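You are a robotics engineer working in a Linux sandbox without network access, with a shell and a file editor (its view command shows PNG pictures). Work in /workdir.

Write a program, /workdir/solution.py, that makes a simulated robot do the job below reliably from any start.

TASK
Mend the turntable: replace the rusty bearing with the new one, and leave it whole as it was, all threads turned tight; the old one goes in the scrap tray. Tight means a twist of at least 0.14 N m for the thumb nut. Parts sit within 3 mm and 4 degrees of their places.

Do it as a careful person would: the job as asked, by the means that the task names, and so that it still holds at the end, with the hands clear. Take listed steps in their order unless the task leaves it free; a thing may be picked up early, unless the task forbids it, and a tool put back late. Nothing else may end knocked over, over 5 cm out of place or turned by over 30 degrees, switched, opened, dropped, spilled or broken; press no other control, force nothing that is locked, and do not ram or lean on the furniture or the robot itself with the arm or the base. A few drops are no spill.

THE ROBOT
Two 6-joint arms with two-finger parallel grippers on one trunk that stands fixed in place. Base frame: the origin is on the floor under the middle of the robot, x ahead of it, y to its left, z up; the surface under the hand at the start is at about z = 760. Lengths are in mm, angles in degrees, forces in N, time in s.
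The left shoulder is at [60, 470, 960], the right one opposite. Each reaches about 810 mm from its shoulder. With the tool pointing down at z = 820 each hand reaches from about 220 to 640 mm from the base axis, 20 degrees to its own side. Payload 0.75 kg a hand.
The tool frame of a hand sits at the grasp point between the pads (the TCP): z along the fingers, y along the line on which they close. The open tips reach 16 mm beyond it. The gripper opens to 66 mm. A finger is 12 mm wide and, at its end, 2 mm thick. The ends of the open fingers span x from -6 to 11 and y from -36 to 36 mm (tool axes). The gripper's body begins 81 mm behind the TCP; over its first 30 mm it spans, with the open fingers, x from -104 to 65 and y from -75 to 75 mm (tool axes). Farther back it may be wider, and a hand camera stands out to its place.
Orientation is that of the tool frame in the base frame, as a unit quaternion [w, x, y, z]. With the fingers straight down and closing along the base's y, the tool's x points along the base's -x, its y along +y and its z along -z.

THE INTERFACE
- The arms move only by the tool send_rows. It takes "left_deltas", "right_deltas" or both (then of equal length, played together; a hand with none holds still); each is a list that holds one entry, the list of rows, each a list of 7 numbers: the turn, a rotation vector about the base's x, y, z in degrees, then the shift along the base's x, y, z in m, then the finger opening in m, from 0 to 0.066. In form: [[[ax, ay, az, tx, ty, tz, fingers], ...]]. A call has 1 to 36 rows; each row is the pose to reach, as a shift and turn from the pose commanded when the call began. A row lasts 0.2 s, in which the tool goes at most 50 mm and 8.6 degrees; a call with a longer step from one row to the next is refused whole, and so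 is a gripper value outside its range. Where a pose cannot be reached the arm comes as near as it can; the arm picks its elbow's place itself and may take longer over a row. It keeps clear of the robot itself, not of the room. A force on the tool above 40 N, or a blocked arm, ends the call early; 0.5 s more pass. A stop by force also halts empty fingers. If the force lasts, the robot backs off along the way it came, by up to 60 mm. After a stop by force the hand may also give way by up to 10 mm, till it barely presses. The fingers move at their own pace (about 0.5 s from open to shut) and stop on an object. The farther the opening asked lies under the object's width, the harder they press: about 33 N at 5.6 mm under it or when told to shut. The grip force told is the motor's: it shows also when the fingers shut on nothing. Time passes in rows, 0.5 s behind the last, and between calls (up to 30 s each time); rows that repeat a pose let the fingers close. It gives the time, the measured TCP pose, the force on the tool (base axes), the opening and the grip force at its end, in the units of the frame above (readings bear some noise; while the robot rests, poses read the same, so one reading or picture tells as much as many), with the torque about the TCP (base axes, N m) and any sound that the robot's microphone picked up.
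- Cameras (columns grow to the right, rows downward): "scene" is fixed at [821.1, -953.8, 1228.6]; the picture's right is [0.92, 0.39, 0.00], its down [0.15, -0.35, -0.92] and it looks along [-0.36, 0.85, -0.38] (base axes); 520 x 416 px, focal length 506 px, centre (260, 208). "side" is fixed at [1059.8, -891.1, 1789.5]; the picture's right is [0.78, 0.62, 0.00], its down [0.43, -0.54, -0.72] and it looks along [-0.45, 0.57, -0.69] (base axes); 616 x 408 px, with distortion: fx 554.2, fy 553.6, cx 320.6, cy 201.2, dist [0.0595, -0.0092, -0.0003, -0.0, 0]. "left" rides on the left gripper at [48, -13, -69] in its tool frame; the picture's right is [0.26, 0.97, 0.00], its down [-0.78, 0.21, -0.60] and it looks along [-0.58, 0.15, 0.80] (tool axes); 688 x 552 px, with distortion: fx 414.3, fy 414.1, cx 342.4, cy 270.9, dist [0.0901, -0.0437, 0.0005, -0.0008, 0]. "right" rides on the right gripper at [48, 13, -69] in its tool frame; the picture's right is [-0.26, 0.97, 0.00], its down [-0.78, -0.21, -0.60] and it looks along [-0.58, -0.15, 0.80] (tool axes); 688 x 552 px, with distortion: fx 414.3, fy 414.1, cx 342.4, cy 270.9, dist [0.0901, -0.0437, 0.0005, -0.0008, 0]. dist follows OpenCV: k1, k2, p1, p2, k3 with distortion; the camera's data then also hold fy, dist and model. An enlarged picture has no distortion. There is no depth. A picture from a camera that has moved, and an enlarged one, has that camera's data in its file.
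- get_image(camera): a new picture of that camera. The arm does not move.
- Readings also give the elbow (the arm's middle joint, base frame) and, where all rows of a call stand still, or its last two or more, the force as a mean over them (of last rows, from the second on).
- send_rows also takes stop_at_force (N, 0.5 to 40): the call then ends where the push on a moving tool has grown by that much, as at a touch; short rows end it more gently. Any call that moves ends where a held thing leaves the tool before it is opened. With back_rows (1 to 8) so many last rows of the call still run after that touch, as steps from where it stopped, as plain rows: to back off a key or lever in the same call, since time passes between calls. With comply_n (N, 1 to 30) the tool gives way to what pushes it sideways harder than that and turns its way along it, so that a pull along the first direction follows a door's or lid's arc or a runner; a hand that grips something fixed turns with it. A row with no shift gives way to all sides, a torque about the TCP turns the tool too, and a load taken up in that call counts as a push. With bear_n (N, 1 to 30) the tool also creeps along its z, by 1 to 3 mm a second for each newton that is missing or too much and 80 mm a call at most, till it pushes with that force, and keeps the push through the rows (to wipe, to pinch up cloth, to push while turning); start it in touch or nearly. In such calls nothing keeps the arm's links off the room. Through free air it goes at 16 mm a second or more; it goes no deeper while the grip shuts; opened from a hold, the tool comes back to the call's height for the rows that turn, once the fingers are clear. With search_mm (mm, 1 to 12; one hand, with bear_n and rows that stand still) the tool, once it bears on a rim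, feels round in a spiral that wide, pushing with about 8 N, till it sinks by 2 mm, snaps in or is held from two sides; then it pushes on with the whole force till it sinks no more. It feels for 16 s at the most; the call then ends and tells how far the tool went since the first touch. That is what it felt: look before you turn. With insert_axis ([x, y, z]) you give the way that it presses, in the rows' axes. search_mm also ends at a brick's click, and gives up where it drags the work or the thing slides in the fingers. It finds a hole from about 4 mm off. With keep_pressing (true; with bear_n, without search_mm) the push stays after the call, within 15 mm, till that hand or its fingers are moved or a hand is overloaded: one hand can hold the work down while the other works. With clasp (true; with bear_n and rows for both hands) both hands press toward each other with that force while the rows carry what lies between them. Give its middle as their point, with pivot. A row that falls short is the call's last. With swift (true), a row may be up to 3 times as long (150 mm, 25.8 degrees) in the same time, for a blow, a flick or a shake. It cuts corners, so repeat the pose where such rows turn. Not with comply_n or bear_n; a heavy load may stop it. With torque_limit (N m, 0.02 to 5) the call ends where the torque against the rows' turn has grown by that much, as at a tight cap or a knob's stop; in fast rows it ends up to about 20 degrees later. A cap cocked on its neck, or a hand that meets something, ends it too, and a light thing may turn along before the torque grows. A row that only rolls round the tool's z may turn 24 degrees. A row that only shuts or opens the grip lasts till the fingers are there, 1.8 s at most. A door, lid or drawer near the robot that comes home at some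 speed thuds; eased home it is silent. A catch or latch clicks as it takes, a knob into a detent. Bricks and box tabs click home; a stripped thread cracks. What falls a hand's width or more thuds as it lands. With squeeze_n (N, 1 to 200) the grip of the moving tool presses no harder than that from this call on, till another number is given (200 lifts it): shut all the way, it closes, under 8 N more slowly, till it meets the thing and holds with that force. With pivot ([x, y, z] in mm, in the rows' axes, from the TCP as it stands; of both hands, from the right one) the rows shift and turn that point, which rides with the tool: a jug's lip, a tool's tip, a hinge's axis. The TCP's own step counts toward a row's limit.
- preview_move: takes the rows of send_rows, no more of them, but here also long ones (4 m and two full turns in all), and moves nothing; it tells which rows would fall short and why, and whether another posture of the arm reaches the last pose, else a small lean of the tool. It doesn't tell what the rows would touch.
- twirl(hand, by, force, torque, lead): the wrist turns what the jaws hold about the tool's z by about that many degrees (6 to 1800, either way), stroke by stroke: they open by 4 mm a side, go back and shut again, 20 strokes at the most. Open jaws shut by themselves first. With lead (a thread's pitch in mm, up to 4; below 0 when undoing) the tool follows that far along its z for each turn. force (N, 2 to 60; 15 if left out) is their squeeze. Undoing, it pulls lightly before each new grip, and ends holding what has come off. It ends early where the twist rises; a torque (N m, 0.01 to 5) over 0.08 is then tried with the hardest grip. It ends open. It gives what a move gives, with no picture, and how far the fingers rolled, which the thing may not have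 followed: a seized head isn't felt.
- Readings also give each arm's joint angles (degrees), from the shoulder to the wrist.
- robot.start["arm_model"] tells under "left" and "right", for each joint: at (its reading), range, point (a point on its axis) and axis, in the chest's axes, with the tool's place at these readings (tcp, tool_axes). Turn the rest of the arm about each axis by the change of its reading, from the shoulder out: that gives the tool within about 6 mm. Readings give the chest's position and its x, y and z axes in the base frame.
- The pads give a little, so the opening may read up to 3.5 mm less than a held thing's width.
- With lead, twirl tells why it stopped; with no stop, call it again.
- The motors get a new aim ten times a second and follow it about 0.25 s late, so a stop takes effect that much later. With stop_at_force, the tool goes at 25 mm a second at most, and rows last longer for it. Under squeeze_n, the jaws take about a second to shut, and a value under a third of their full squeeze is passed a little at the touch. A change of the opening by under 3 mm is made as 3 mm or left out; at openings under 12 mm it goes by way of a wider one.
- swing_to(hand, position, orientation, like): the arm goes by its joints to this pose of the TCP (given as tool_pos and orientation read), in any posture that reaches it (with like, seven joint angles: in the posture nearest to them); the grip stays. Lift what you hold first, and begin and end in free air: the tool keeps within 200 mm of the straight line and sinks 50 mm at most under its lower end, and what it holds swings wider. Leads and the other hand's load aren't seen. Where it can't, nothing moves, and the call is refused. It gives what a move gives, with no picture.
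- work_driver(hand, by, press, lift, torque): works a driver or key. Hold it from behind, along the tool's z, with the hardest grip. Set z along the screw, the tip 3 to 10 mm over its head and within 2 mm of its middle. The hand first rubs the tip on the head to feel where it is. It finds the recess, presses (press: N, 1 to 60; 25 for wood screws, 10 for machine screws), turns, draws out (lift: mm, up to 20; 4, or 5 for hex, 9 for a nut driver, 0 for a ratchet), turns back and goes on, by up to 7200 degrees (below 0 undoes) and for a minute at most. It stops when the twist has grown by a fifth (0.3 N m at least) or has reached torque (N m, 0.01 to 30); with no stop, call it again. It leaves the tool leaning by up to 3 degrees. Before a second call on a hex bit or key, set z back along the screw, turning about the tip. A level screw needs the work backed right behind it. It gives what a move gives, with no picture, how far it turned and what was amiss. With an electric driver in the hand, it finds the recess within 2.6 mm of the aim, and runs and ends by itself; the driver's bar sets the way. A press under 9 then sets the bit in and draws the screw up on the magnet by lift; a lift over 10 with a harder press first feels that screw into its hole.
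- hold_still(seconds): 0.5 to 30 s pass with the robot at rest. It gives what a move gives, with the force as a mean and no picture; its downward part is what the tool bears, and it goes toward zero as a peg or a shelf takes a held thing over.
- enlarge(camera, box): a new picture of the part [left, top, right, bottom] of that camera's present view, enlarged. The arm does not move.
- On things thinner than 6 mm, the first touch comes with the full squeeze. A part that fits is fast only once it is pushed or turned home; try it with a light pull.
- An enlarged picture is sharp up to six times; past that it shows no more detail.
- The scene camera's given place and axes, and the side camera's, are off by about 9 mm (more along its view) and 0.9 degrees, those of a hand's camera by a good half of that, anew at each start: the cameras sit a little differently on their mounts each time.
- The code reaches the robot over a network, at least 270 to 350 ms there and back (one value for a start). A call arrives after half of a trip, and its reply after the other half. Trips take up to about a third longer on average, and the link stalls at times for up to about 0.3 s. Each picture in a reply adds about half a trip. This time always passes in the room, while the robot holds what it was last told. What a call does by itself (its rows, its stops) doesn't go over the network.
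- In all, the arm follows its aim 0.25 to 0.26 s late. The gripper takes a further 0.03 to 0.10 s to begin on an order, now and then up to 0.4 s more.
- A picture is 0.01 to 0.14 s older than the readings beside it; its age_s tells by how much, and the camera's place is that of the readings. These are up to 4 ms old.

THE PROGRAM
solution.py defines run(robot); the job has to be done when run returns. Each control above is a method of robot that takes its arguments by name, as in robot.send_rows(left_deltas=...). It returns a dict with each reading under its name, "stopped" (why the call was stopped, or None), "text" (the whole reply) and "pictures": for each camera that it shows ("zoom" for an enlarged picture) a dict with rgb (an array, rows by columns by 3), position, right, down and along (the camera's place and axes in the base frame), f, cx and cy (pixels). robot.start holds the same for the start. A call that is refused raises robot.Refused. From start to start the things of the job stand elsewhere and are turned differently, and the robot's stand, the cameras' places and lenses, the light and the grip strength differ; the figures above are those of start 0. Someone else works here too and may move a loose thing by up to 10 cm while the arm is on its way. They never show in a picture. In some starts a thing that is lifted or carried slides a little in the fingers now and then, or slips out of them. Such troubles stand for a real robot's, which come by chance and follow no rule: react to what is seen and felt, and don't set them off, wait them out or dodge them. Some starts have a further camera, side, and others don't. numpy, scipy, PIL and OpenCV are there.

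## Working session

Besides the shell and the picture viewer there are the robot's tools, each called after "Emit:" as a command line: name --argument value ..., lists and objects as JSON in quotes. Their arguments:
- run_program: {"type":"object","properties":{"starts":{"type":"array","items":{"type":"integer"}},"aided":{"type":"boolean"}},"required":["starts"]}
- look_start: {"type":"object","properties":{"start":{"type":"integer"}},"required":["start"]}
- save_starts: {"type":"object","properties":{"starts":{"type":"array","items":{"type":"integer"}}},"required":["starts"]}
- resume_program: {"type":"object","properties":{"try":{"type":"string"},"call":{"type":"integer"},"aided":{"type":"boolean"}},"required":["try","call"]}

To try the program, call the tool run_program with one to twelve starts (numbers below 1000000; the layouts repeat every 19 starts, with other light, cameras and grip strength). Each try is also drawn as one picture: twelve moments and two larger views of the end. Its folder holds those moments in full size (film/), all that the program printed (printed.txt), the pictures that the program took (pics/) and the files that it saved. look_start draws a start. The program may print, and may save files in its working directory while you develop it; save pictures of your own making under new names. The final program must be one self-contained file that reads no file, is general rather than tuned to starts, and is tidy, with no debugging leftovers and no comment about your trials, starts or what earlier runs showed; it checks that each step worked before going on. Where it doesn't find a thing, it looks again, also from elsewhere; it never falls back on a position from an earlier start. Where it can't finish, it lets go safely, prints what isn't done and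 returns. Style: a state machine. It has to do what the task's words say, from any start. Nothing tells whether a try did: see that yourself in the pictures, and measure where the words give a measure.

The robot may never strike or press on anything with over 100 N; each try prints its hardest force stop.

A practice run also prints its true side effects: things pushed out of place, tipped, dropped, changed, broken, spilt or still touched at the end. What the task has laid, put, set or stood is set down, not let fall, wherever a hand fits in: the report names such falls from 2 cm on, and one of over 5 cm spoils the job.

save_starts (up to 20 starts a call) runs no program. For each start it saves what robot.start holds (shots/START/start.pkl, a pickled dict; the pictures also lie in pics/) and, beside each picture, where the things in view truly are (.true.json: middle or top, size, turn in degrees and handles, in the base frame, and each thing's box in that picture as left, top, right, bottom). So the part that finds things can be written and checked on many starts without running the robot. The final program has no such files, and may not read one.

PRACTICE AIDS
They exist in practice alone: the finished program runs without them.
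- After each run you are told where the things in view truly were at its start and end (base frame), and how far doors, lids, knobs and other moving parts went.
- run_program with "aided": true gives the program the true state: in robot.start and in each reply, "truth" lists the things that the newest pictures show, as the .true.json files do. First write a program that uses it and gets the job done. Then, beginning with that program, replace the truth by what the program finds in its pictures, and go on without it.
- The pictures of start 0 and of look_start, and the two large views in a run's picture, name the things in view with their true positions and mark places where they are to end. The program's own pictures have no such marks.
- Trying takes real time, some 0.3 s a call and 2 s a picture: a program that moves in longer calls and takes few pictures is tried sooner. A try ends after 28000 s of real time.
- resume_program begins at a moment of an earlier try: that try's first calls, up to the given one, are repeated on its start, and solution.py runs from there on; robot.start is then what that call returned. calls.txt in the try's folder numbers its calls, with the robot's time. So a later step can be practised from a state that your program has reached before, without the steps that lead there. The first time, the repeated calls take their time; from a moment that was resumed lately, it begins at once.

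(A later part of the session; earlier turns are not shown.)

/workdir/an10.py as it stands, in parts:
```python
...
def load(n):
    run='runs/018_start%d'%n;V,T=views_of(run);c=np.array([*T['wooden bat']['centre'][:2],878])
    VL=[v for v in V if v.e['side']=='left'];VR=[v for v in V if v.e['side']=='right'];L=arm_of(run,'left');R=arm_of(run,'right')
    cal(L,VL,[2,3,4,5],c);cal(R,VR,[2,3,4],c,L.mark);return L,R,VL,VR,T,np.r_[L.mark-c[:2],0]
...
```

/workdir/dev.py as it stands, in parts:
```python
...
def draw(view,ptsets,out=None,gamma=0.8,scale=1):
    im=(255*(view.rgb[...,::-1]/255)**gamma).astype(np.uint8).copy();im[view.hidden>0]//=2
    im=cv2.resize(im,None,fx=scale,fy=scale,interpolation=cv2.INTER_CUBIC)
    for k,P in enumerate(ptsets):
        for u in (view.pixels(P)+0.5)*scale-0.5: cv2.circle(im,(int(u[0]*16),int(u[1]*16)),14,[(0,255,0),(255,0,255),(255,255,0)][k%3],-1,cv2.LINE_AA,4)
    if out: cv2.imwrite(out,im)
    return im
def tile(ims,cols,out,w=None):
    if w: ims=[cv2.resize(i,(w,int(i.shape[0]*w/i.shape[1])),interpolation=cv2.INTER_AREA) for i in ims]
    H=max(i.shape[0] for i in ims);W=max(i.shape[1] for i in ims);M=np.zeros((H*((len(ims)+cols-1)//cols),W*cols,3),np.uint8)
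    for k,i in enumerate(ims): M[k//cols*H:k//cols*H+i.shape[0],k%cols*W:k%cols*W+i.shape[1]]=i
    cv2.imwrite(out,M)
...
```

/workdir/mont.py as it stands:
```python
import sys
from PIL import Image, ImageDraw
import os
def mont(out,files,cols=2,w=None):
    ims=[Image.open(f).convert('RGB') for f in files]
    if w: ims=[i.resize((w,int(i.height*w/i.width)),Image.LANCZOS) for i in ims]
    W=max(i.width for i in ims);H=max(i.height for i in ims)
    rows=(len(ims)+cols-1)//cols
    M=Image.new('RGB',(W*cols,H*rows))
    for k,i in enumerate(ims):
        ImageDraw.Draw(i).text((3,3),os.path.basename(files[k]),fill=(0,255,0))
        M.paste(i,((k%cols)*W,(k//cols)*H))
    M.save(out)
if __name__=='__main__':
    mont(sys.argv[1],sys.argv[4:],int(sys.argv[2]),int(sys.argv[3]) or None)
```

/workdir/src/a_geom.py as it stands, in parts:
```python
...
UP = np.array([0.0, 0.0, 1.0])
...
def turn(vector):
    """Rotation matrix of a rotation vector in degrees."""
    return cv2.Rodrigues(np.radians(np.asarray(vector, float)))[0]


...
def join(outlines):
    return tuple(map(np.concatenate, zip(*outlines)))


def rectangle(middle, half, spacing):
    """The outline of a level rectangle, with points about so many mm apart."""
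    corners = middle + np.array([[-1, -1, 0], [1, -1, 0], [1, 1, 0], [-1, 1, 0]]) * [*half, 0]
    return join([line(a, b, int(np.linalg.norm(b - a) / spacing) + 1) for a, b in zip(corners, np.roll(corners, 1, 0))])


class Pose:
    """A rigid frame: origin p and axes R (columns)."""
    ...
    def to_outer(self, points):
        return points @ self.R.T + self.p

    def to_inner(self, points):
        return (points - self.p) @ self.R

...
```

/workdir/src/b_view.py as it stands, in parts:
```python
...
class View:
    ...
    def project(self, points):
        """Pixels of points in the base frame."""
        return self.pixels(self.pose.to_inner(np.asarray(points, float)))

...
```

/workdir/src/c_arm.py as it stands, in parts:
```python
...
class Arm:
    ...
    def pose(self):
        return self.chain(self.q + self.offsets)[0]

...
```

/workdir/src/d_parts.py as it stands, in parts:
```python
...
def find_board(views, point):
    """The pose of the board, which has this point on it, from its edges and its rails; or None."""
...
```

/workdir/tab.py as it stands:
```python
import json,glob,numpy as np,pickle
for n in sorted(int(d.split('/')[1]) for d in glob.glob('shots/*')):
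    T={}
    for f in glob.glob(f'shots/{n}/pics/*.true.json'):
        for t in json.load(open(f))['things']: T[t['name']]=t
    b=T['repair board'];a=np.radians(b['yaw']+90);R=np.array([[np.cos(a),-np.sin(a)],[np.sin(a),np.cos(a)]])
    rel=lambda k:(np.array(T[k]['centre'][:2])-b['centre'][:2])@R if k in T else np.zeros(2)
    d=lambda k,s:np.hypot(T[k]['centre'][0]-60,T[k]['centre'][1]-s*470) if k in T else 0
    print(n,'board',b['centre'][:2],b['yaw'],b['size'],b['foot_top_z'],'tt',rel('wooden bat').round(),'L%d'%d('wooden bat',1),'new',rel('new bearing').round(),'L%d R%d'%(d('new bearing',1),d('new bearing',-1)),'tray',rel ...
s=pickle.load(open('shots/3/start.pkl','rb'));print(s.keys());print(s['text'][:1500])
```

```bash
cd /workdir && cat src/d_parts.py; cat dev.py devrun.py eh.py mk.sh e13.py
```

```text
# ---------------------------------------------------------------- the things of the job

BOARD_TOP = 770.0
BOARD_HALF = np.array([140.0, 310.0])
RAIL_REST = np.array([50.0, 220.0, 25.0])       # the middle of the rails' top, on the board
TRAY_HALF = np.array([60.0, 50.0])
TRAY_FLOOR, TRAY_RIM = 4.0, 26.0

# How a part is gripped: its width there, the opening on the way in, how far the tips go below its top,
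# where its axis lies in the tool's x and y, and its weight.
Grip = namedtuple("Grip", "width opening depth x y weight")


class Thing:
    """Something to keep clear of; body holds points on its upper faces."""

    def __init__(self, name, body):
        self.name, self.body = name, body


class Part(Thing):
    """A round part. Its frame lies in the middle of its top, with z along its axis.

    seat is the height of its top over the board when it is mounted. rims are circles (radius, z) that show all
    round, skirts are circles that show on the camera's side only, and shafts are cylinders (radius, z, z).
    rust is the range of red over blue in its colour.
    """

    def __init__(self, name, radius, height, seat, rims, skirts=(), shafts=(), grip=None, rust=(0, np.inf)):
        super().__init__(name, np.vstack([arc(r, z, int(6 + 0.7 * r))[0] for rim, z in rims for r in np.arange(rim, 0, -14)]))
        self.radius, self.height, self.seat, self.grip = radius, height, seat, grip
        self.rims, self.skirts, self.shafts, self.rust = rims, skirts, shafts, rust
        self.hull = np.vstack([arc(r + 0.6, z, 24)[0] for r, z in [*rims, *skirts]])

    def outline(self, eye):
        """The edges that show from eye, in the part's frame."""
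        side, distance = bearing_of(eye), max(np.hypot(eye[0], eye[1]), 1e-6)

        def half_seen(radius):
            return np.degrees(np.arccos(min(radius / distance, 1.0)))

        edges = [arc(radius, z, int(16 + 1.4 * radius)) for radius, z in self.rims]
        edges += [arc(radius, z, int((16 + 1.4 * radius) * half_seen(radius) / 180), side, half_seen(radius))
                  for radius, z in self.skirts if half_seen(radius) > 30]
        for radius, low, high in self.shafts:
            for sign in (-1, 1):
                foot = radius * heading(side + sign * half_seen(radius))
                edges.append(line(foot + low * UP, foot + high * UP, int(3 + (high - low) / 3)))
        return join(edges)

    def has_its_colour(self, view, pose):
        pixels = view.project(pose.to_outer(arc(0.7 * self.radius, 0, 24)[0]))
        colours = view.sample(view.rgb, pixels)[view.shows(pixels)] + 5
        return len(colours) > 0 and self.rust[0] < np.median(colours[:, 0] / colours[:, 2]) < self.rust[1]


FOOT = Part("foot", 62, 107, 107, rims=[(61.85, -102.6), (29.8, -91.0), (2.87, 0)],
            shafts=[(5.95, -42, -15), (4.0, -9, -2)])
OLD = Part("rusty bearing", 17.5, 11, 51, rims=[(17.25, 0), (6.4, 0)], skirts=[(17.3, -10.3)],
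           grip=Grip(34, 54, 8.5, 2.9, 0, 0.5), rust=(1.8, np.inf))
NEW = Part("new bearing", 17.5, 11, 51, rims=OLD.rims, skirts=OLD.skirts, grip=OLD.grip, rust=(0, 1.8))
PLATE = Part("plate", 56, 44, 95, rims=[(54.95, -9.0), (19.8, 0), (6.4, 0)], skirts=[(21.0, -1.2)],
             grip=Grip(41.5, 58, 7, 2.9, 0, 3.5))
NUT = Part("thumb nut", 14, 12, 108, rims=[(12.95, 0), (3.95, 0)], skirts=[(13.5, -11.7)],
           grip=Grip(26.5, 42, 9.5, 0, 0, 0.4))
BAT = Part("wooden bat", 78, 22, 108, rims=[(77.9, -1.0), (21.75, -1.3)], skirts=[(77.9, -21.5)],
           grip=Grip(56.3, 61, 7, 2.9, -50.5, 3.8))

RAIL_EDGES = join([rectangle(RAIL_REST + [0, y, 0], (50, 5.5), 6) for y in (-35, 35)])
RAILS = Thing("rails", RAIL_EDGES[0])
TRAY = Thing("scrap tray", np.vstack([rectangle(TRAY_RIM * UP, TRAY_HALF - inset, 7)[0] for inset in (0, 3)]))
# The leaflet stands just past the board's right end, so all of that side counts as a wall.
WALL = Thing("leaflet", lattice(np.arange(-100, 141, 15), [-BOARD_HALF[1] - 25], np.arange(40, 256, 21.5)))


# ---------------------------------------------------------------- finding them in pictures

Sighting = namedtuple("Sighting", "pose support visible")


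def refine(view, part, guess, shift=(20, 20, 20), tilt=5.0, reaches=(8, 5, 3, 2), prior=None):
    """Fits a part's pose to the edges near a guess; shift and tilt say how far it may leave the prior."""
    prior = prior or guess
    points, tangents = part.outline(guess.to_inner(view.pose.p))

    def pose(x):
        return Pose(guess.p + x[:3], guess.R @ turn([x[3], x[4], 0]))

    def shape(x):
        placed = view.pose.inverse() * pose(x)
        return placed.to_outer(points), tangents @ placed.R.T

    lean = turn_vector(turn_onto(UP, guess.R.T @ prior.axis))
    found = fit_outlines([(view, shape)], np.zeros(5), [*shift, tilt, tilt], reaches, np.append(prior.p - guess.p, lean[:2]))
    return Sighting(pose(found.x), found.support, found.visible)


def peaks(grid, score, apart, count):
    """The indices of the best scores that lie well apart on a grid."""
    score = score.copy()
    for _ in range(count):
        best = score.argmax()
        yield best
        score[np.linalg.norm(grid[:, :2] - grid[best, :2], axis=1) < apart] = -np.inf


def candidates(view, part, guess, across, rise, count):
    """The places within across mm of a guess (and rise mm above or below) where a part's outline fits best."""
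    pixel = np.linalg.norm(guess.p - view.pose.p) / view.focal[0]
    step = max(3.5 * pixel, across / 45)
    steps = np.arange(-(across // step), across // step + 1) * step
    heights = np.linspace(-rise, rise, 1 + 2 * int(rise * part.radius / (3.5 * view.focal[0] * pixel ** 2) + 0.7))
    ray = (guess.p - view.pose.p) / min(guess.p[2] - view.pose.p[2], -30)
    grid = lattice(steps, steps, heights if len(heights) > 1 else [0])
    shifts = grid * [1, 1, 0] + grid[:, 2:] * ray
    points, tangents = part.outline(guess.to_inner(view.pose.p))
    every = len(points) // 50 + 1
    points, tangents = view.pose.to_inner(guess.to_outer(points[::every])), tangents[::every] @ guess.R.T @ view.pose.R
    blur = float(np.clip(np.round(0.6 * step / pixel), 2, 6))
    score = np.concatenate([view.agreement(points + block[:, None] @ view.pose.R, tangents, blur)
                            for block in np.array_split(shifts, len(shifts) // 4000 + 1)])
    return [guess.shifted(shifts[best]) for best in peaks(grid, score, 2.2 * step, count)]


def search(view, part, guess, across, rise=2.0, tilt=1.0):
    """The pose of a part around a guess, or None if nothing there looks like it."""
    found = [refine(view, part, start, (50, 50, rise / 2), tilt, (10, 6, 4, 2, 2),
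                    Pose(at_height(start.p, guess.p[2]), guess.R))
             for start in candidates(view, part, guess, across, rise, 4 + int(across / 25))]
    found = [s for s in found if s.support > 0.7 and s.visible > 0.45 and part.has_its_colour(view, s.pose)]
    return max(found, key=lambda s: s.support * s.visible ** 0.5).pose if found else None


def find_board(views, point):
    """The pose of the board, which has this point on it, from its edges and its rails; or None."""
    points, tangents = join([rectangle(np.zeros(3), BOARD_HALF, 15), RAIL_EDGES])

    def pose(x):
        return Pose([point[0] + x[0], point[1] + x[1], BOARD_TOP], turn([0, 0, x[2]]))

    def shape(view):
        return lambda x: (view.pose.to_inner(pose(x).to_outer(points)), tangents @ pose(x).R.T @ view.pose.R)

    shifts, yaws = lattice(np.arange(-98, 99, 7.0), np.arange(-210, 211, 7.0), [0]), np.arange(-10, 10.1, 2)
    score = np.zeros((len(yaws), len(shifts)))
    for row, yaw in zip(score, yaws):
        for view in views:
            seen, along = shape(view)([0, 0, yaw])
            row += view.agreement(seen[::2] + shifts[:, None] @ view.pose.R, along[::2], 4)
    grid = np.vstack([shifts + yaw * UP for yaw in yaws])
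    found = max((fit_outlines([(view, shape(view)) for view in views], grid[best], [30, 30, 5], (10, 6, 4, 3, 3))
                 for best in peaks(grid, score.ravel(), 12, 6)), key=lambda fit: fit.support)
    return pose(found.x) if found.support > 0.4 else None


def redness(view, points):
    """1 where a point looks as red as the tray, -1 where it doesn't, 0 where it is hidden."""
    pixels = view.project(points)
    return np.sign(view.sample(view.tone, pixels) @ [1, -2, 1] - 35) * view.shows(pixels)


def tray_match(view, middles, R):
    """How much of a tray at each of these places would be seen rightly, and how much wrongly."""
    inside = lattice(np.linspace(-54, 54, 10), np.linspace(-44, 44, 8), [TRAY_RIM / 2])
    around = rectangle(TRAY_RIM / 2 * UP, TRAY_HALF + 14, 12)[0]
    signs = np.repeat([1, -1], [len(inside), len(around)])
    match = redness(view, np.vstack([inside, around]) @ R.T + middles[..., None, :]) * signs
    return (match > 0).mean(-1), (match < 0).mean(-1)


def find_tray(view, board):
    """The pose of the tray, from its colour; or None."""
    spots = board.to_outer(lattice(*[np.arange(-half, half, 8) for half in BOARD_HALF + 40], [TRAY_RIM / 2]))
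    red = spots[redness(view, spots) > 0]
    if len(red) < 80:
        return None
    middles = lattice(np.arange(-24, 25, 3), np.arange(-24, 25, 3), [0]) + at_height(np.median(red, 0), BOARD_TOP)
    yaws = np.arange(0, 180, 5)
    score = np.array([np.subtract(*tray_match(view, middles, turn([0, 0, yaw]))) for yaw in yaws])
    yaw = score.max(1).argmax()
    if score.max() < 0.8:
        return None
    return Pose(middles[score[yaw] > score.max() - 0.02].mean(0), turn([0, 0, yaws[yaw]]))
import glob,pickle,json,os
for f in sorted(glob.glob('/workdir/src/[a-f]_*.py')): exec(compile(open(f).read(),f,'exec'))
np.set_printoptions(suppress=True,precision=2,linewidth=200)
def picture(f):
    p=json.load(open(f[:-4]+'.json'));p['rgb']=cv2.imread(f)[...,::-1].copy();return p
def pics(run): return sorted(glob.glob(run+'/pics/*.png'),key=lambda f:int(os.path.basename(f).split('_')[0]))
def loadrun(run):
    L=pickle.load(open(run+'/log.pkl','rb'));P=[e for e in L if e['kind']=='pic'];F=[f for f in pics(run) if '/000_' not in f]
    for e,f in zip(P,F): e['file']=f;e['view']=View(picture(f))
    return L,P
def draw(view,ptsets,out=None,gamma=0.8,scale=1):
    im=(255*(view.rgb[...,::-1]/255)**gamma).astype(np.uint8).copy();im[view.hidden>0]//=2
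    im=cv2.resize(im,None,fx=scale,fy=scale,interpolation=cv2.INTER_CUBIC)
    for k,P in enumerate(ptsets):
        for u in (view.pixels(P)+0.5)*scale-0.5: cv2.circle(im,(int(u[0]*16),int(u[1]*16)),14,[(0,255,0),(255,0,255),(255,255,0)][k%3],-1,cv2.LINE_AA,4)
    if out: cv2.imwrite(out,im)
    return im
def tile(ims,cols,out,w=None):
    if w: ims=[cv2.resize(i,(w,int(i.shape[0]*w/i.shape[1])),interpolation=cv2.INTER_AREA) for i in ims]
    H=max(i.shape[0] for i in ims);W=max(i.shape[1] for i in ims);M=np.zeros((H*((len(ims)+cols-1)//cols),W*cols,3),np.uint8)
    for k,i in enumerate(ims): M[k//cols*H:k//cols*H+i.shape[0],k%cols*W:k%cols*W+i.shape[1]]=i
    cv2.imwrite(out,M)
def views_of(run,test=lambda e:True):
    L,P=loadrun(run);out=[]
    for e in P:
        v=e['view'];v.pose=Pose(*e['cam']);v.mount=Pose(*e['mount']);v.opening=e['w'];v.e=e
        if test(e):
            for h in finger_hulls(e['w']): v.hide(v.mount.to_inner(h))
            out.append(v)
    T={t['name']:t for t in L[0]['r'].get('truth') or []}
    return out,T
class FakeRobot:
    def __init__(s,start): s.start=start
def arm_of(run,side,cls=None,*a):
    L=pickle.load(open(run+'/log.pkl','rb'));st=dict(L[0]['r']);st['pictures']={k:picture(run+'/pics/000_%s.png'%k) for k in('left','right')}
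    return (cls or Arm)(FakeRobot(st),side,*a)


# ---- development harness
import pickle, traceback, time, base64, zlib
np.set_printoptions(suppress=True, precision=2, linewidth=200)
LOG = []; SNAPS = {}; STATE = {}; SNAPSHOT = None
def truth(r, name):
    for t in r.get('truth') or []:
        if t['name'] == name: return t
def tpos(r, name):
    t = truth(r, name); return np.array([*t['centre'][:2], t['foot_top_z'][1]])
def err(arm, pose):
    n = arm.pose; return np.r_[n.p - pose.p, turn_vector(n.R @ pose.R.T)]
def plain(o, memo):
    if isinstance(o, Counted): return ('$robot',)
    if isinstance(o, View): return None
    if isinstance(o, Part): return ('$global', [k for k, v in globals().items() if v is o][0])
    if isinstance(o, dict): return ('$dict', [(plain(k, memo), plain(v, memo)) for k, v in o.items() if k not in ('pictures',)])
    if isinstance(o, tuple) and hasattr(o, '_fields'): return ('$named', type(o).__name__, [plain(v, memo) for v in o])
    if isinstance(o, (list, tuple, set)): return ('$seq', type(o).__name__, [plain(v, memo) for v in o])
    if type(o).__name__ in globals() and hasattr(o, '__dict__'):
        if id(o) in memo: return ('$ref', id(o))
        memo[id(o)] = o
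        return ('$obj', type(o).__name__, id(o), plain(o.__dict__, memo))
    if isinstance(o, np.ndarray): return o.copy()
    return None if callable(o) else o
def revive(o, robot, memo):
    if not isinstance(o, tuple): return o
    r = lambda v: revive(v, robot, memo)
    if o[0] == '$robot': return robot
    if o[0] == '$global': return globals()[o[1]]
    if o[0] == '$dict': return {r(k): r(v) for k, v in o[1]}
    if o[0] == '$named': return globals()[o[1]](*map(r, o[2]))
    if o[0] == '$seq': return dict(list=list, tuple=tuple, set=set)[o[1]](map(r, o[2]))
    if o[0] == '$ref': return memo[o[1]]
    x = memo[o[2]] = object.__new__(globals()[o[1]]); x.__dict__.update(r(o[3])); return x
class Counted:
    def __init__(self, robot): self._r = robot; self.calls = 0; self.start = robot.start; self.Refused = robot.Refused; self.last = robot.start
    def __getattr__(self, name):
        f = getattr(self._r, name)
        def g(**k):
            self.calls += 1; r = f(**k); self.last = r
            if name in ('get_image', 'enlarge'): LOG.append(dict(kind='shot', call=self.calls, k=k, truth=r.get('truth')))
            return r
        return g
def snapshot(robot, tag=''):
    SNAPS[robot.calls] = plain(STATE, {}); print('[call %d] %s' % (robot.calls, tag))
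def instrument(robot):
    look, send = Arm.look, Arm.send
    def look2(self, *a, **k):
        v = look(self, *a, **k)
        LOG.append(dict(kind='pic', call=robot.calls, side=self.side, cam=(v.pose.p, v.pose.R), mount=(self.mount.p, self.mount.R), w=self.opening, q=self.q.copy(), offsets=self.offsets.copy(), n=len(LOG)))
        return v
    def send2(self, aims, grips=None, **o):
        q0 = self.q.copy(); a0 = self.aim.copy(); s = send(self, aims, grips, **o)
        LOG.append(dict(kind='rows', call=robot.calls, side=self.side, q0=q0, a0=a0, aims=np.array(aims), q=self.q.copy(), sag=self.sag.copy(), fr=self.friction.copy(), o=o, pose=(self.pose.p, self.pose.R), r={k: v for k, v in self.reply.items() if k != 'pictures'}))
        if s: print('STOP', s)
        for l in self.reply['text'].splitlines():
            if not l.startswith(('left', 'right', 'chest', 't:', 'stopped')): print('   >>', robot.calls, l)
        return s
    swing = Arm.swing
    def swing2(self, aim):
        q0 = self.q.copy(); a0 = self.aim.copy(); s = swing(self, aim)
        LOG.append(dict(kind='swing', call=robot.calls, side=self.side, q0=q0, a0=a0, aims=np.array([aim]), q=self.q.copy(), sag=self.sag.copy(), fr=self.friction.copy(), load=self.load, pose=(self.pose.p, self.pose.R), r={k: v for k, v in self.reply.items() if k != 'pictures'}))
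        for l in self.reply['text'].splitlines():
            if not l.startswith(('left', 'right', 'chest', 't:')): print('   >>', robot.calls, l)
        return s
    Arm.look, Arm.send, Arm.swing = look2, send2, swing2
    LOG.append(dict(kind='start', r={k: v for k, v in robot.start.items() if k != 'pictures'}))
def run(robot):
    robot = Counted(robot); instrument(robot)
    if SNAPSHOT:
        robot.calls, s = pickle.loads(zlib.decompress(base64.b64decode(SNAPSHOT))); STATE.update(revive(s, robot, {}))
    try: main(robot)
    except Exception: print(traceback.format_exc())
    pickle.dump(LOG, open('log.pkl', 'wb')); pickle.dump(SNAPS, open('snaps.pkl', 'wb'))
def rep(tag,T=None,L=None):
    L=L or STATE['L'];k=L.side+'_'
    print(tag,'t',L.reply.get('t'),'p',L.pose.p,'err',err(L,T) if T else '','w',L.opening,'gf',L.grip_force,'F',L.reply[k+'contact_force'],'M',L.reply[k+'moment'],'J6 %.1f lead %.2f'%(L.q[5],L.aim[5]-L.q[5]))
def tr(robot,*names):
    r=robot.get_image(camera='scene')
    for n in names:
        t=truth(r,n)
        if t: print('   T',n,t['centre'],'tilt',t.get('tilt'),'yaw',t.get('yaw'))
#!/bin/bash
# mk.sh EXP [RUNDIR CALL]
cd /workdir; cat src/[a-z]_*.py devrun.py $1 > solution.py
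if [ -n "$2" ]; then python3 - $2 $3 >> solution.py <<'PY'
import sys,pickle,zlib,base64
s=pickle.load(open(sys.argv[1]+'/snaps.pkl','rb'));n=int(sys.argv[2])
print('\nSNAPSHOT=%r'%base64.b64encode(zlib.compress(pickle.dumps((n,s[n])))).decode())
PY
fi
python3 -c "import ast;ast.parse(open('solution.py').read())"
SIGHT=np.array([-0.36,0,0.933])
def viewpoint(point,distance,yaw,lean):
    R=pointing_down(yaw,lean);return Pose(point-R@(np.array([48,0,-69.])+distance*SIGHT),R)
def reaches(A,pose): return np.linalg.norm(pose.p-200*pose.axis-A.shoulder)<585
def look_at(A,point,distance,skew=0,low=0):
    radial=bearing_of(point-A.shoulder)
    for lean in (0,8,16,24,32,40):
        for d in distance+np.arange(0,200,20):
            P=viewpoint(point,d,radial+skew,lean)
            if P.p[2]>=low: break
        if reaches(A,P): break
    A.move(P,45);v=A.look_past_fingers();LOG[-1]['lean']=lean;return v
def main(robot):
    L=Arm(robot,'left');R=Arm(robot,'right');S=robot.start
    c=tpos(S,'wooden bat');print('true',c)
    park=lambda A:A.move(Pose([150,260*A.outward,1080],pointing_down(-45*A.outward)),45)
    R.move(Pose(at_height(R.pose.p,1080),pointing_down(0)));park(R)
    place=None
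    for A,first in((L,[390,80,770.]),(R,[400,-130,770.])):
        first=np.array(first);v1=look_at(A,first,385,25*A.outward);A.set_grip(30);v2=A.look();v1.hidden[:]=0;v1.fields={}
        print('mount',A.fit_mount([v1,v2]),A.mount.p,turn_vector(A.mount.R@A.stated_mount.R.T));A.set_grip(66)
        if A is L:
            v=A.look_past_fingers();t=time.process_time();s=search(v,BAT,Pose([390,80,878]),150,20,5);print('bat',s.pose.p,s.support,s.visible,time.process_time()-t)
            g=A.calibrate(v,s.pose,878)
        for d,skew in (((190,45),(190,-45),(150,0)) if A is L else ((200,-25),(200,25),(200,0))):
            v=look_at(A,g.p,d,skew,0 if A is L else 1000);s=search(v,BAT,g,35,20,5)
            g2=A.calibrate(v,s.pose,878,place,(0.3 if A is L else 1.0,0.15));place=g2.p if A is L else place;g=Pose(place)
            print('  ',A.side,LOG[-1]['lean'],s.pose.p-c,'%.2f %.2f'%(s.support,s.visible),g2.p-c,g2.axis,A.offsets)
        A.move(A.pose.shifted([-50,50*A.outward,70]),45)
        for p in ([(450,300),(300,250),(540,120),(390,80)] if A is L else [(400,-130),(300,-100),(540,-130)]):
            look_at(A,np.array([*p,770.]),385,(25 if p[1]<150 else 0)*A.outward);LOG[-1]['tag']='over'
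        if A is R:
            n=tpos(S,'new bearing')
            if n[1]>truth(S,'repair board')['centre'][1]-200 and gap(n,c)>150:
                look_at(A,n,300,0);look_at(A,n,130,0);LOG[-1]['tag']='new'
        else: park(A)
```

```bash
cd /workdir && cat an10.py; python3 tab.py | head -40; cat e12.py e11.py | head -120
```

```text
from dev import *
import time
def cal(A,V,use,c,mark=None):
    A.mount=V[-1].mount;first=True
    if mark is not None: A.new_mark(mark,2)
    for k in use:
        v=V[k];A.q=v.e['q'];v.pose=A.pose*A.mount
        s=search(v,BAT,Pose(c),40,20,5)
        if s is None: print('nobat',k);continue
        if first and mark is None: A.new_mark(s.p,1000)
        first=False;A.calibrate(v,s,878)
    for v in V: A.q=v.e['q'];v.pose=A.pose*A.mount
def load(n):
    run='runs/018_start%d'%n;V,T=views_of(run);c=np.array([*T['wooden bat']['centre'][:2],878])
    VL=[v for v in V if v.e['side']=='left'];VR=[v for v in V if v.e['side']=='right'];L=arm_of(run,'left');R=arm_of(run,'right')
    cal(L,VL,[2,3,4,5],c);cal(R,VR,[2,3,4],c,L.mark);return L,R,VL,VR,T,np.r_[L.mark-c[:2],0]
if __name__=='__main__':
  for n in (0,1,6,7,12,14,16,17):
    L,R,VL,VR,T,g=load(n);t=time.process_time()
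    B=find_board([VL[6],VL[7],VL[9]],L.mark);b=T['repair board']
    print(n,'board',B and (B.p-g)[:2]-b['centre'][:2],B and round(bearing_of(B.R[:,0])-b['yaw']-90,1),'%.1fs'%(time.process_time()-t))
    for v in VR[5:]+VL[6:]:
        t=time.process_time();tr=find_tray(v,B);t1=time.process_time();c=v.on_level((344,170),781);nb=search(v,NEW,Pose(c),200,4);ob=search(v,OLD,Pose(c),200,4);nu=search(v,NUT,Pose(c),200,4)
        print('   ',v.e['side'],'tray',tr and ((tr.p-g)[:2]-T['scrap tray']['centre'][:2],round((bearing_of(tr.R[:,0])-T['scrap tray']['yaw']+90)%180-90)),'new',nb and nb.p-g-[*T['new bearing']['centre'][:2],781],'FALSE' if ob or nu else '',ob and B.to_inner(ob.p) ,nu and B.to_inner(nu.p))
0 board [410.0, 136.0] -92.0 [620.0, 280.0, 35.0] [760.0, 795.0] tt [ 11. -59.] L532 new [ -37. -201.] L615 R508 tray [  60. -225.] -92.0 L690 R552 [156.0, 156.0, 22.0] [379.0, -419.0, 893.0] [420.0, 193.0, 265.0]
1 board [404.0, 145.0] -89.0 [620.0, 280.0, 35.0] [760.0, 795.0] tt [-18. -10.] L467 new [ -45. -193.] L600 R518 tray [  58. -225.] -89.0 L682 R563 [156.0, 156.0, 22.0] None None
2 board [413.0, 72.0] -92.0 [620.0, 280.0, 35.0] [760.0, 795.0] tt [-16.  30.] L498 new [ -35. -192.] L666 R468 tray [  59. -225.] -92.0 L744 R512 [156.0, 156.0, 22.0] [391.0, -484.0, 893.0] [420.0, 193.0, 265.0]
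3 board [354.0, 28.0] -91.0 [620.0, 280.0, 35.0] [760.0, 795.0] tt [ 1. 31.] L506 new [ -36. -246.] L732 R358 tray [  62. -225.] -91.0 L755 R444 [156.0, 156.0, 22.0] [351.0, -530.0, 893.0] [420.0, 193.0, 265.0]
4 board [364.0, 123.0] -92.0 [620.0, 280.0, 35.0] [760.0, 795.0] tt [-52. -63.] L478 new [ 84. -82.] L578 R637 tray [ -26. -242.] 1.0 L647 R443 [156.0, 156.0, 22.0] [317.0, -464.0, 893.0] [420.0, 193.0, 265.0]
5 board [360.0, 57.0] -92.0 [620.0, 280.0, 35.0] [760.0, 795.0] tt [-23. -19.] L511 new [ -24. -159.] L631 R457 tray [  62. -225.] -92.0 L731 R464 [156.0, 156.0, 22.0] [352.0, -547.0, 893.0] [420.0, 193.0, 265.0]
6 board [410.0, 36.0] -93.0 [620.0, 280.0, 35.0] [760.0, 795.0] tt [20. 71.] L521 new [ -65. -119.] L615 R480 tray [  73. -100.] 94.0 L681 R579 [156.0, 156.0, 22.0] None None
7 board [418.0, 68.0] -90.0 [620.0, 280.0, 35.0] [760.0, 795.0] tt [-46. -29.] L532 new [  76. -118.] L677 R603 tray [  58. -226.] -90.0 L753 R520 [156.0, 156.0, 22.0] None None
8 board [401.0, 47.0] -90.0 [620.0, 280.0, 35.0] [760.0, 795.0] tt [33. 26.] L545 new [ -27. -197.] L694 R448 tray [  61. -224.] -90.0 L761 R497 [156.0, 156.0, 22.0] None None
9 board [409.0, 67.0] -91.0 [620.0, 280.0, 35.0] [760.0, 795.0] tt [-42.   3.] L503 new [ -55. -138.] L613 R495 tray [  60. -225.] -91.0 L748 R510 [156.0, 156.0, 22.0] None None
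10 board [409.0, 138.0] -89.0 [620.0, 280.0, 35.0] [760.0, 795.0] tt [-35. -26.] L476 new [ -72. -208.] L609 R488 tray [  60. -225.] -89.0 L692 R563 [156.0, 156.0, 22.0] [394.0, -446.0, 893.0] [420.0, 193.0, 265.0]
11 board [360.0, 27.0] -91.0 [620.0, 280.0, 35.0] [760.0, 795.0] tt [-39. -14.] L525 new [ 90. -64.] L640 R580 tray [ -17. -186.] -21.0 L688 R418 [156.0, 156.0, 22.0] None None
12 board [359.0, 105.0] -90.0 [620.0, 280.0, 35.0] [760.0, 795.0] tt [36. 26.] L476 new [ -99. -224.] L622 R403 tray [  58. -225.] -90.0 L689 R499 [156.0, 156.0, 22.0] [345.0, -497.0, 893.0] [420.0, 193.0, 265.0]
13 board [407.0, 76.0] -88.0 [620.0, 280.0, 35.0] [760.0, 795.0] tt [-14. -16.] L528 new [ -55. -142.] L614 R499 tray [  58. -226.] -88.0 L743 R523 [156.0, 156.0, 22.0] None None
14 board [460.0, 189.0] -89.0 [620.0, 280.0, 35.0] [760.0, 795.0] tt [-65. -48.] L470 new [ -36. -216.] L619 R575 tray [  58. -225.] -89.0 L684 R634 [156.0, 156.0, 22.0] [448.0, -365.0, 893.0] [420.0, 193.0, 265.0]
15 board [353.0, 92.0] -90.0 [620.0, 280.0, 35.0] [760.0, 795.0] tt [-31.  -4.] L463 new [ -76. -169.] L588 R448 tray [  22. -195.] 171.0 L653 R483 [156.0, 156.0, 22.0] [353.0, -454.0, 893.0] [420.0, 193.0, 265.0]
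16 board [419.0, 132.0] -90.0 [620.0, 280.0, 35.0] [760.0, 795.0] tt [-28.   7.] L468 new [ -92. -115.] L525 R555 tray [  -5. -233.] -78.0 L671 R511 [156.0, 156.0, 22.0] None None
17 board [508.0, 61.0] -90.0 [620.0, 280.0, 35.0] [760.0, 795.0] tt [-48.  52.] L536 new [ -35. -109.] L662 R590 tray [ -36. -260.] 163.0 L785 R493 [156.0, 156.0, 22.0] None None
18 board [413.0, 158.0] -88.0 [620.0, 280.0, 35.0] [760.0, 795.0] tt [-27. -46.] L486 new [ -59. -241.] L631 R489 tray [  61. -225.] -88.0 L681 R584 [156.0, 156.0, 22.0] [386.0, -430.0, 893.0] [420.0, 193.0, 265.0]
19 board [410.0, 136.0] -92.0 [620.0, 280.0, 35.0] [760.0, 795.0] tt [ 11. -59.] L532 new [ -37. -201.] L615 R508 tray [  60. -224.] -92.0 L689 R553 [156.0, 156.0, 22.0] [379.0, -419.0, 893.0] [420.0, 193.0, 265.0]
20 board [404.0, 145.0] -89.0 [620.0, 280.0, 35.0] [760.0, 795.0] tt [-18. -10.] L467 new [ -45. -193.] L600 R518 tray [  58. -225.] -89.0 L682 R563 [156.0, 156.0, 22.0] [357.0, -445.0, 893.0] [420.0, 193.0, 265.0]
21 board [413.0, 72.0] -92.0 [620.0, 280.0, 35.0] [760.0, 795.0] tt [-16.  30.] L498 new [ -35. -192.] L666 R468 tray [  59. -225.] -92.0 L744 R512 [156.0, 156.0, 22.0] [391.0, -484.0, 893.0] [420.0, 193.0, 265.0]
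27 board [401.0, 47.0] -90.0 [620.0, 280.0, 35.0] [760.0, 795.0] tt [33. 26.] L545 new [ -27. -197.] L694 R448 tray [  61. -224.] -90.0 L761 R497 [156.0, 156.0, 22.0] None None
46 board [401.0, 47.0] -90.0 [620.0, 280.0, 35.0] [760.0, 795.0] tt [33. 26.] L545 new [ -27. -197.] L694 R448 tray [  61. -224.] -90.0 L761 R497 [156.0, 156.0, 22.0] None None
65 board [401.0, 47.0] -90.0 [620.0, 280.0, 35.0] [760.0, 795.0] tt [33. 26.] L545 new [ -27. -197.] L694 R448 tray [  61. -224.] -90.0 L761 R497 [156.0, 156.0, 22.0] None None
100 board [360.0, 57.0] -92.0 [620.0, 280.0, 35.0] [760.0, 795.0] tt [-23. -19.] L511 new [ -24. -159.] L631 R457 tray [  62. -225.] -92.0 L731 R464 [156.0, 156.0, 22.0] [352.0, -547.0, 893.0] [420.0, 193.0, 265.0]
200 board [409.0, 138.0] -89.0 [620.0, 280.0, 35.0] [760.0, 795.0] tt [-35. -26.] L476 new [ -72. -208.] L609 R488 tray [  60. -225.] -89.0 L692 R563 [156.0, 156.0, 22.0] [394.0, -446.0, 893.0] [420.0, 193.0, 265.0]
1003 board [353.0, 92.0] -90.0 [620.0, 280.0, 35.0] [760.0, 795.0] tt [-31.  -4.] L463 new [ -76. -169.] L588 R448 tray [  22. -195.] 171.0 L653 R483 [156.0, 156.0, 22.0] [353.0, -454.0, 893.0] [420.0, 193.0, 265.0]
5000 board [354.0, 28.0] -91.0 [620.0, 280.0, 35.0] [760.0, 795.0] tt [ 1. 31.] L506 new [ -36. -246.] L732 R358 tray [  62. -225.] -91.0 L755 R444 [156.0, 156.0, 22.0] [351.0, -530.0, 893.0] [420.0, 193.0, 265.0]
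dict_keys(['stopped', 'text', 't', 'left_tool_pos', 'left_orientation', 'left_contact_force', 'left_moment', 'left_grip_width', 'left_gripper_force', 'left_joint angles', 'left_elbow', 'right_tool_pos', 'right_orientation', 'right_contact_force', 'right_moment', 'right_grip_width', 'right_gripper_force', 'right_joint angles', 'right_elbow', 'chest position', 'chest axes', 'pictures', 'arm_model'])
t: 0.0
left_tool_pos: [328.0, 135.0, 1043.9]
left_orientation: [-0.003, 0.0, 1.0, 0.005]
left_contact_force: [0.3, 0.1, 0.1]
left_moment: [-0.04, 0.02, -0.03]
left_grip_width: 66.0
left_gripper_force: 0.1
left_joint angles: [51.4, 14.2, 0.0, 74.4, 0.0, 92.1, 51.3]
left_elbow: [141.9, 366.9, 1236.0]
right_tool_pos: [311.7, -168.6, 1049.5]
def rep(tag,T=None,L=None):
    L=L or STATE['L'];k=L.side+'_'
    print(tag,'t',L.reply.get('t'),'p',L.pose.p,'err',err(L,T) if T else '','w',L.opening,'gf',L.grip_force,'F',L.reply[k+'contact_force'],'M',L.reply[k+'moment'],'J6 %.1f lead %.2f'%(L.q[5],L.aim[5]-L.q[5]))
def tr(robot,*names):
    r=robot.get_image(camera='scene')
    for n in names:
        t=truth(r,n)
        if t: print('   T',n,t['centre'],'tilt',t.get('tilt'),'yaw',t.get('yaw'))
def views(L,p,ds):
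    for d,yaw in ds:
        L.move(Pose(p+d,pointing_down(yaw)));L.look()
def main(robot):
    L=STATE['L'];place=STATE['place'];b=STATE['b'];c=STATE['c'];G=at_height(place-c,0)
    L.look();L.hop(L.pose.shifted([0,0,10]),False);rep('lift');L.look();L.hop(L.pose.shifted([0,0,10]));L.look();L.roll(0,0)
    Rg=pointing_down(-45);spot=np.array([b[0]-20,b[1]+135,770])+G
    hold=L.pose.p[2]-20-2  
    L.move(Pose(at_height(spot,915),Rg));L.look();L.move(Pose(at_height(spot,800),Rg));L.look()
    T=Pose(at_height(spot,789),Rg);L.settle(T,1);rep('nut set',T);L.hop(L.pose.shifted([0,0,-3]),False);rep('nut set',T);tr(robot,'thumb nut');L.relax();L.set_grip(40);L.look()
    L.move(Pose(at_height(spot,830),Rg));L.look();L.move(Pose(at_height(spot,930),Rg));L.set_grip(56);tr(robot,'thumb nut');STATE['nut']=spot
    views(L,place,[([-50,0,60],0),([0,0,30],-45)])
    for z in (890,874.5):
        T=Pose(at_height(place,z)+Rg@[-2.9,0,0],Rg);print(L.settle(T,0.7));rep('plate',T)
    L.look();L.set_grip(0);rep('shut',T);snapshot(robot,'plate gripped');L.look();L.load=2.5;L.load_centre=np.zeros(3)
    P=L.pose
    for z in (5,15,30,45,60,75):
        T=P.shifted([0,0,z]);L.hop(T,False);rep('up',T);tr(robot,'turntable plate','turntable foot','rusty bearing')
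    L.look();spot=np.array([b[0]-75,b[1]+225,770])+G;STATE['plate']=spot
    L.move(Pose(at_height(spot,950),Rg));L.move(Pose(at_height(spot,835),Rg));L.look()
    T=Pose(at_height(spot,829),Rg);L.settle(T,1);rep('over',T);T=Pose(at_height(spot,821),Rg);L.hop(T,False);rep('set',T);L.load=0;L.relax();L.set_grip(56)
    L.move(Pose(at_height(spot,870),Rg));L.look();L.move(Pose(at_height(spot,930),Rg));tr(robot,'turntable plate');snapshot(robot,'plate down')
    views(L,place,[([-50,0,50],0),([0,60,30],-90),([0,0,20],-45),([0,0,-15],-45)])
    for z in (845,828.5):
        T=Pose(at_height(place,z)+Rg@[-2.9,0,0],Rg);print(L.settle(T,0.7));rep('bearing',T)
    L.look();L.set_grip(0);rep('shut',T);snapshot(robot,'bearing gripped');L.look();L.load=0.5
    P=L.pose
    for z in (4,12,25,40,55,70,85):
        T=P.shifted([0,0,z]);L.hop(T,False);rep('up',T);tr(robot,'turntable foot','rusty bearing');L.look()
    snapshot(robot,'bearing off')
    views(L,place,[([0,25,35],-45),([-30,0,30],0)])
def rep(tag,T=None,L=None):
    L=L or STATE['L'];k=L.side+'_'
    print(tag,'t',L.reply.get('t'),'p',L.pose.p,'err',err(L,T) if T else '','w',L.opening,'gf',L.grip_force,'F',L.reply[k+'contact_force'],'M',L.reply[k+'moment'],'J6 %.1f lead %.2f'%(L.q[5],L.aim[5]-L.q[5]))
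def tr(robot,*names):
    r=robot.get_image(camera='scene')
    for n in names:
        t=truth(r,n)
        if t: print('   T',n,t['centre'],'tilt',t.get('tilt'),'yaw',t.get('yaw'))
def main(robot):
    L=STATE['L'];place=STATE['place'];Rg=pointing_down(-45-160);z=884.5+5*1.13
    for k in range(5,13):
        L.relax();L.roll(-160,35);tr(robot,'thumb nut','turntable foot');L.look()
        T=Pose(at_height(place,z),Rg);print(L.settle(T,0.8),robot.calls);rep('nut',T)
        z0=L.pose.p[2];L.roll(165,0);rep('rolled');z1=L.pose.p[2];print('rise',z1-z0);z+=1.0
        tr(robot,'thumb nut','turntable foot');snapshot(robot,'rolled %d'%k)
        if z1-z0<0.3 and k>6: break
```

View /workdir/start0/pics/000_side.png

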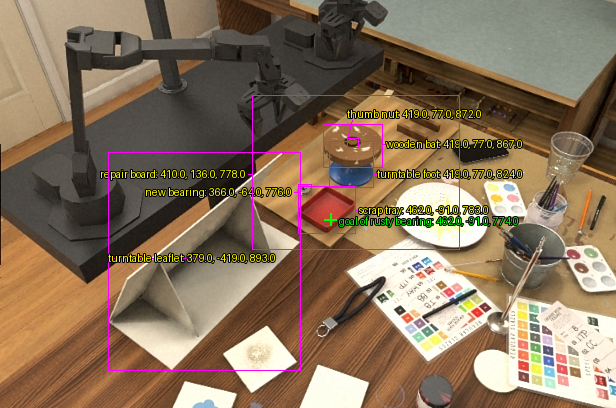

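View /workdir/start0/pics/000_scene.png

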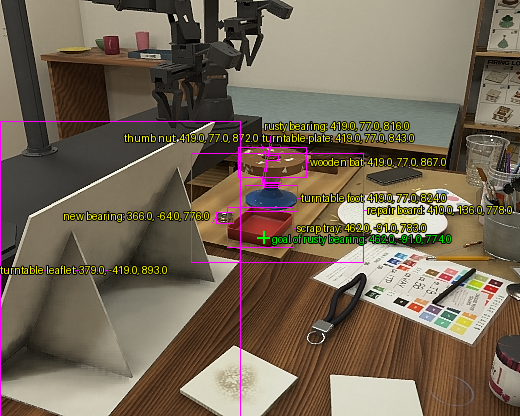

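```bash
cd /workdir && ls runs | head -40; ls tmp | head -80; cat e1.py | head -40
```

```text
002_start17
003_start8
004_start9
005_start13
005_start3
005_start9
006_start8
007_start8
008_start8
009_start8
010_start8
011_start8
012_start3
012_start8
013_start8
014_start8
015_start8
016_start8
018_start0
018_start1
018_start11
018_start12
018_start14
018_start16
018_start17
018_start4
018_start6
018_start7
a.png
all_left.png
all_right.png
all_scene.png
b.png
ba.pkl
c.png
d.png
m.png
o.npy
src_old
z0.png
z1.png
z2.png
z3.png
z4.png
z5.png
def run(robot):
    L=Arm(robot,'left');Rr=Arm(robot,'right')
    LOG.append(dict(kind='start',r=strip(robot.start)))
    c=np.array(truth(robot.start,'turntable foot')['centre']);c[2]=878
    Rr.cmd([250,-200,1080]);Rr.show()
    L.cmd(c+[0,0,120],down(0));L.show();L.pic()
    for ax in range(3):
        for sg in [1]*6+[-1]*12+[1]*6:
            d=np.zeros(3);d[ax]=sg*1.5
            L.cmd(L.cp+d);L.show(str(d))
    L.cmd(c+[0,0,60],down(0));L.show();L.pic()
    L.cmd(c+[0,0,30],down(0));L.show();L.pic()
    L.cmd(g=30,hold=2);L.show();L.pic()
    L.cmd(g=0,hold=2);L.show();L.pic()
    L.cmd(g=66,hold=2);L.show()
    # right looks at the left fingers
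    Rr.cmd(c+[0,-170,60],down(90,45));Rr.show();Rr.pic()
    Rr.cmd(c+[0,-150,10],down(90,55));Rr.show();Rr.pic()
    L.cmd(R=down(-90));L.show();L.pic();Rr.pic()
    save()
```

```bash
cd /workdir && ls runs/018_start14/pics; python3 mont.py tmp/m.png 3 520 runs/018_start14/pics/0*right.png
```

```text
000_left.json
000_left.png
000_right.json
000_right.png
000_scene.json
000_scene.png
000_side.json
000_side.png
007_left.json
007_left.png
009_left.json
009_left.png
012_left.json
012_left.png
014_left.json
014_left.png
017_left.json
017_left.png
019_left.json
019_left.png
023_left.json
023_left.png
025_left.json
025_left.png
028_left.json
028_left.png
030_left.json
030_left.png
034_right.json
034_right.png
036_right.json
036_right.png
040_right.json
040_right.png
042_right.json
042_right.png
045_right.json
045_right.png
048_right.json
048_right.png
051_right.json
051_right.png
053_right.json
053_right.png
```

View /workdir/tmp/m.png

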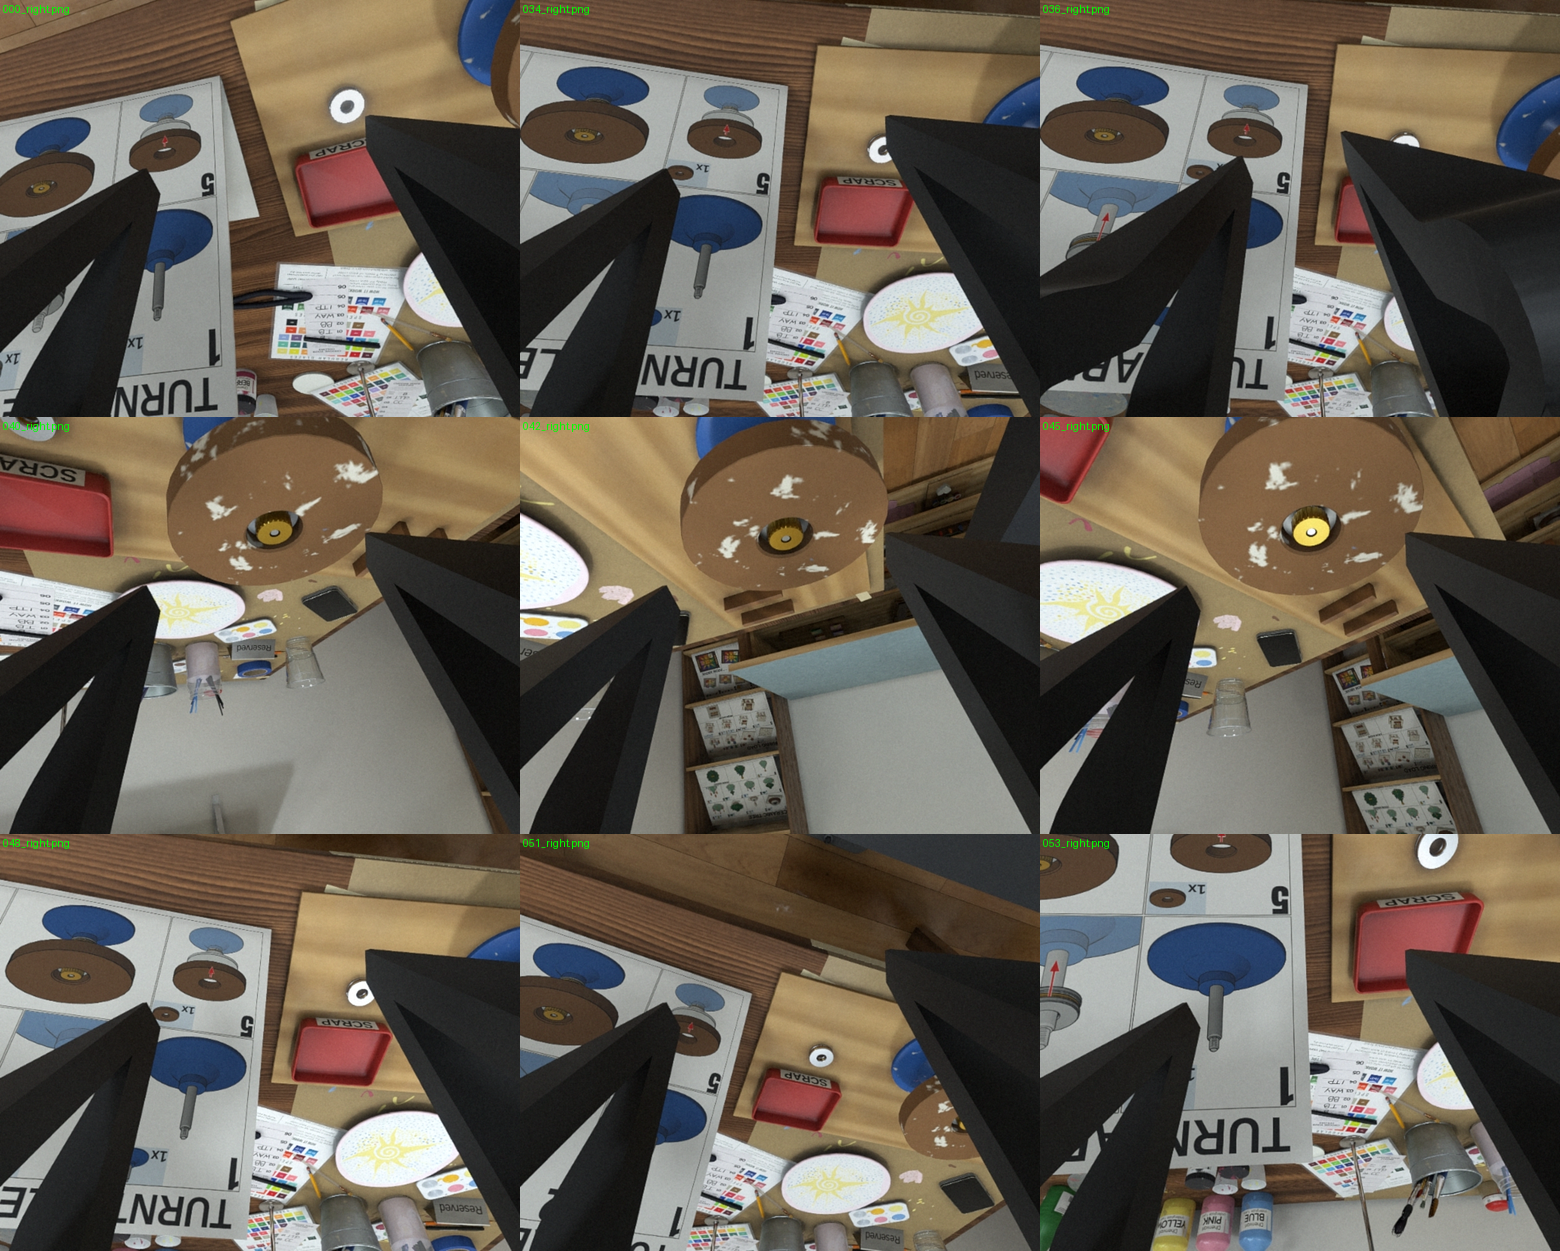

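```bash
cd /workdir && cat > an11.py <<'EOF'
from an10 import *
import pickle
D={}
for n in (0,1,6,7,12,14,16,17):
    L,R,VL,VR,T,g=load(n);D[n]=(L,R,VL,VR,T,g)
L,R,VL,VR,T,g=D[7];b=T['repair board'];B=Pose(np.r_[b['centre'][:2],770]+g,turn([0,0,b['yaw']+90]))
F=find_board([VL[6],VL[7],VL[9]],L.mark)
pts=join([rectangle(np.zeros(3), BOARD_HALF, 15), RAIL_EDGES])[0]
ims=[draw(v,[v.pose.to_inner(B.to_outer(pts)),v.pose.to_inner(F.to_outer(pts))]) for v in VL[6:]]
t=T['scrap tray'];P=Pose(np.r_[t['centre'][:2],770]+g,turn([0,0,t['yaw']]))
for v in VR[5:7]:
    im=draw(v,[v.pose.to_inner(P.to_outer(rectangle(26*UP,TRAY_HALF,7)[0]))],scale=3);u=(v.project(P.p)*3).astype(int)
    ims.append(cv2.getRectSubPix(im,(688,552),tuple(map(float,u))))
tile(ims,3,'tmp/m.png',560)
EOF
python3 an11.py
```

```text
(no output)
```

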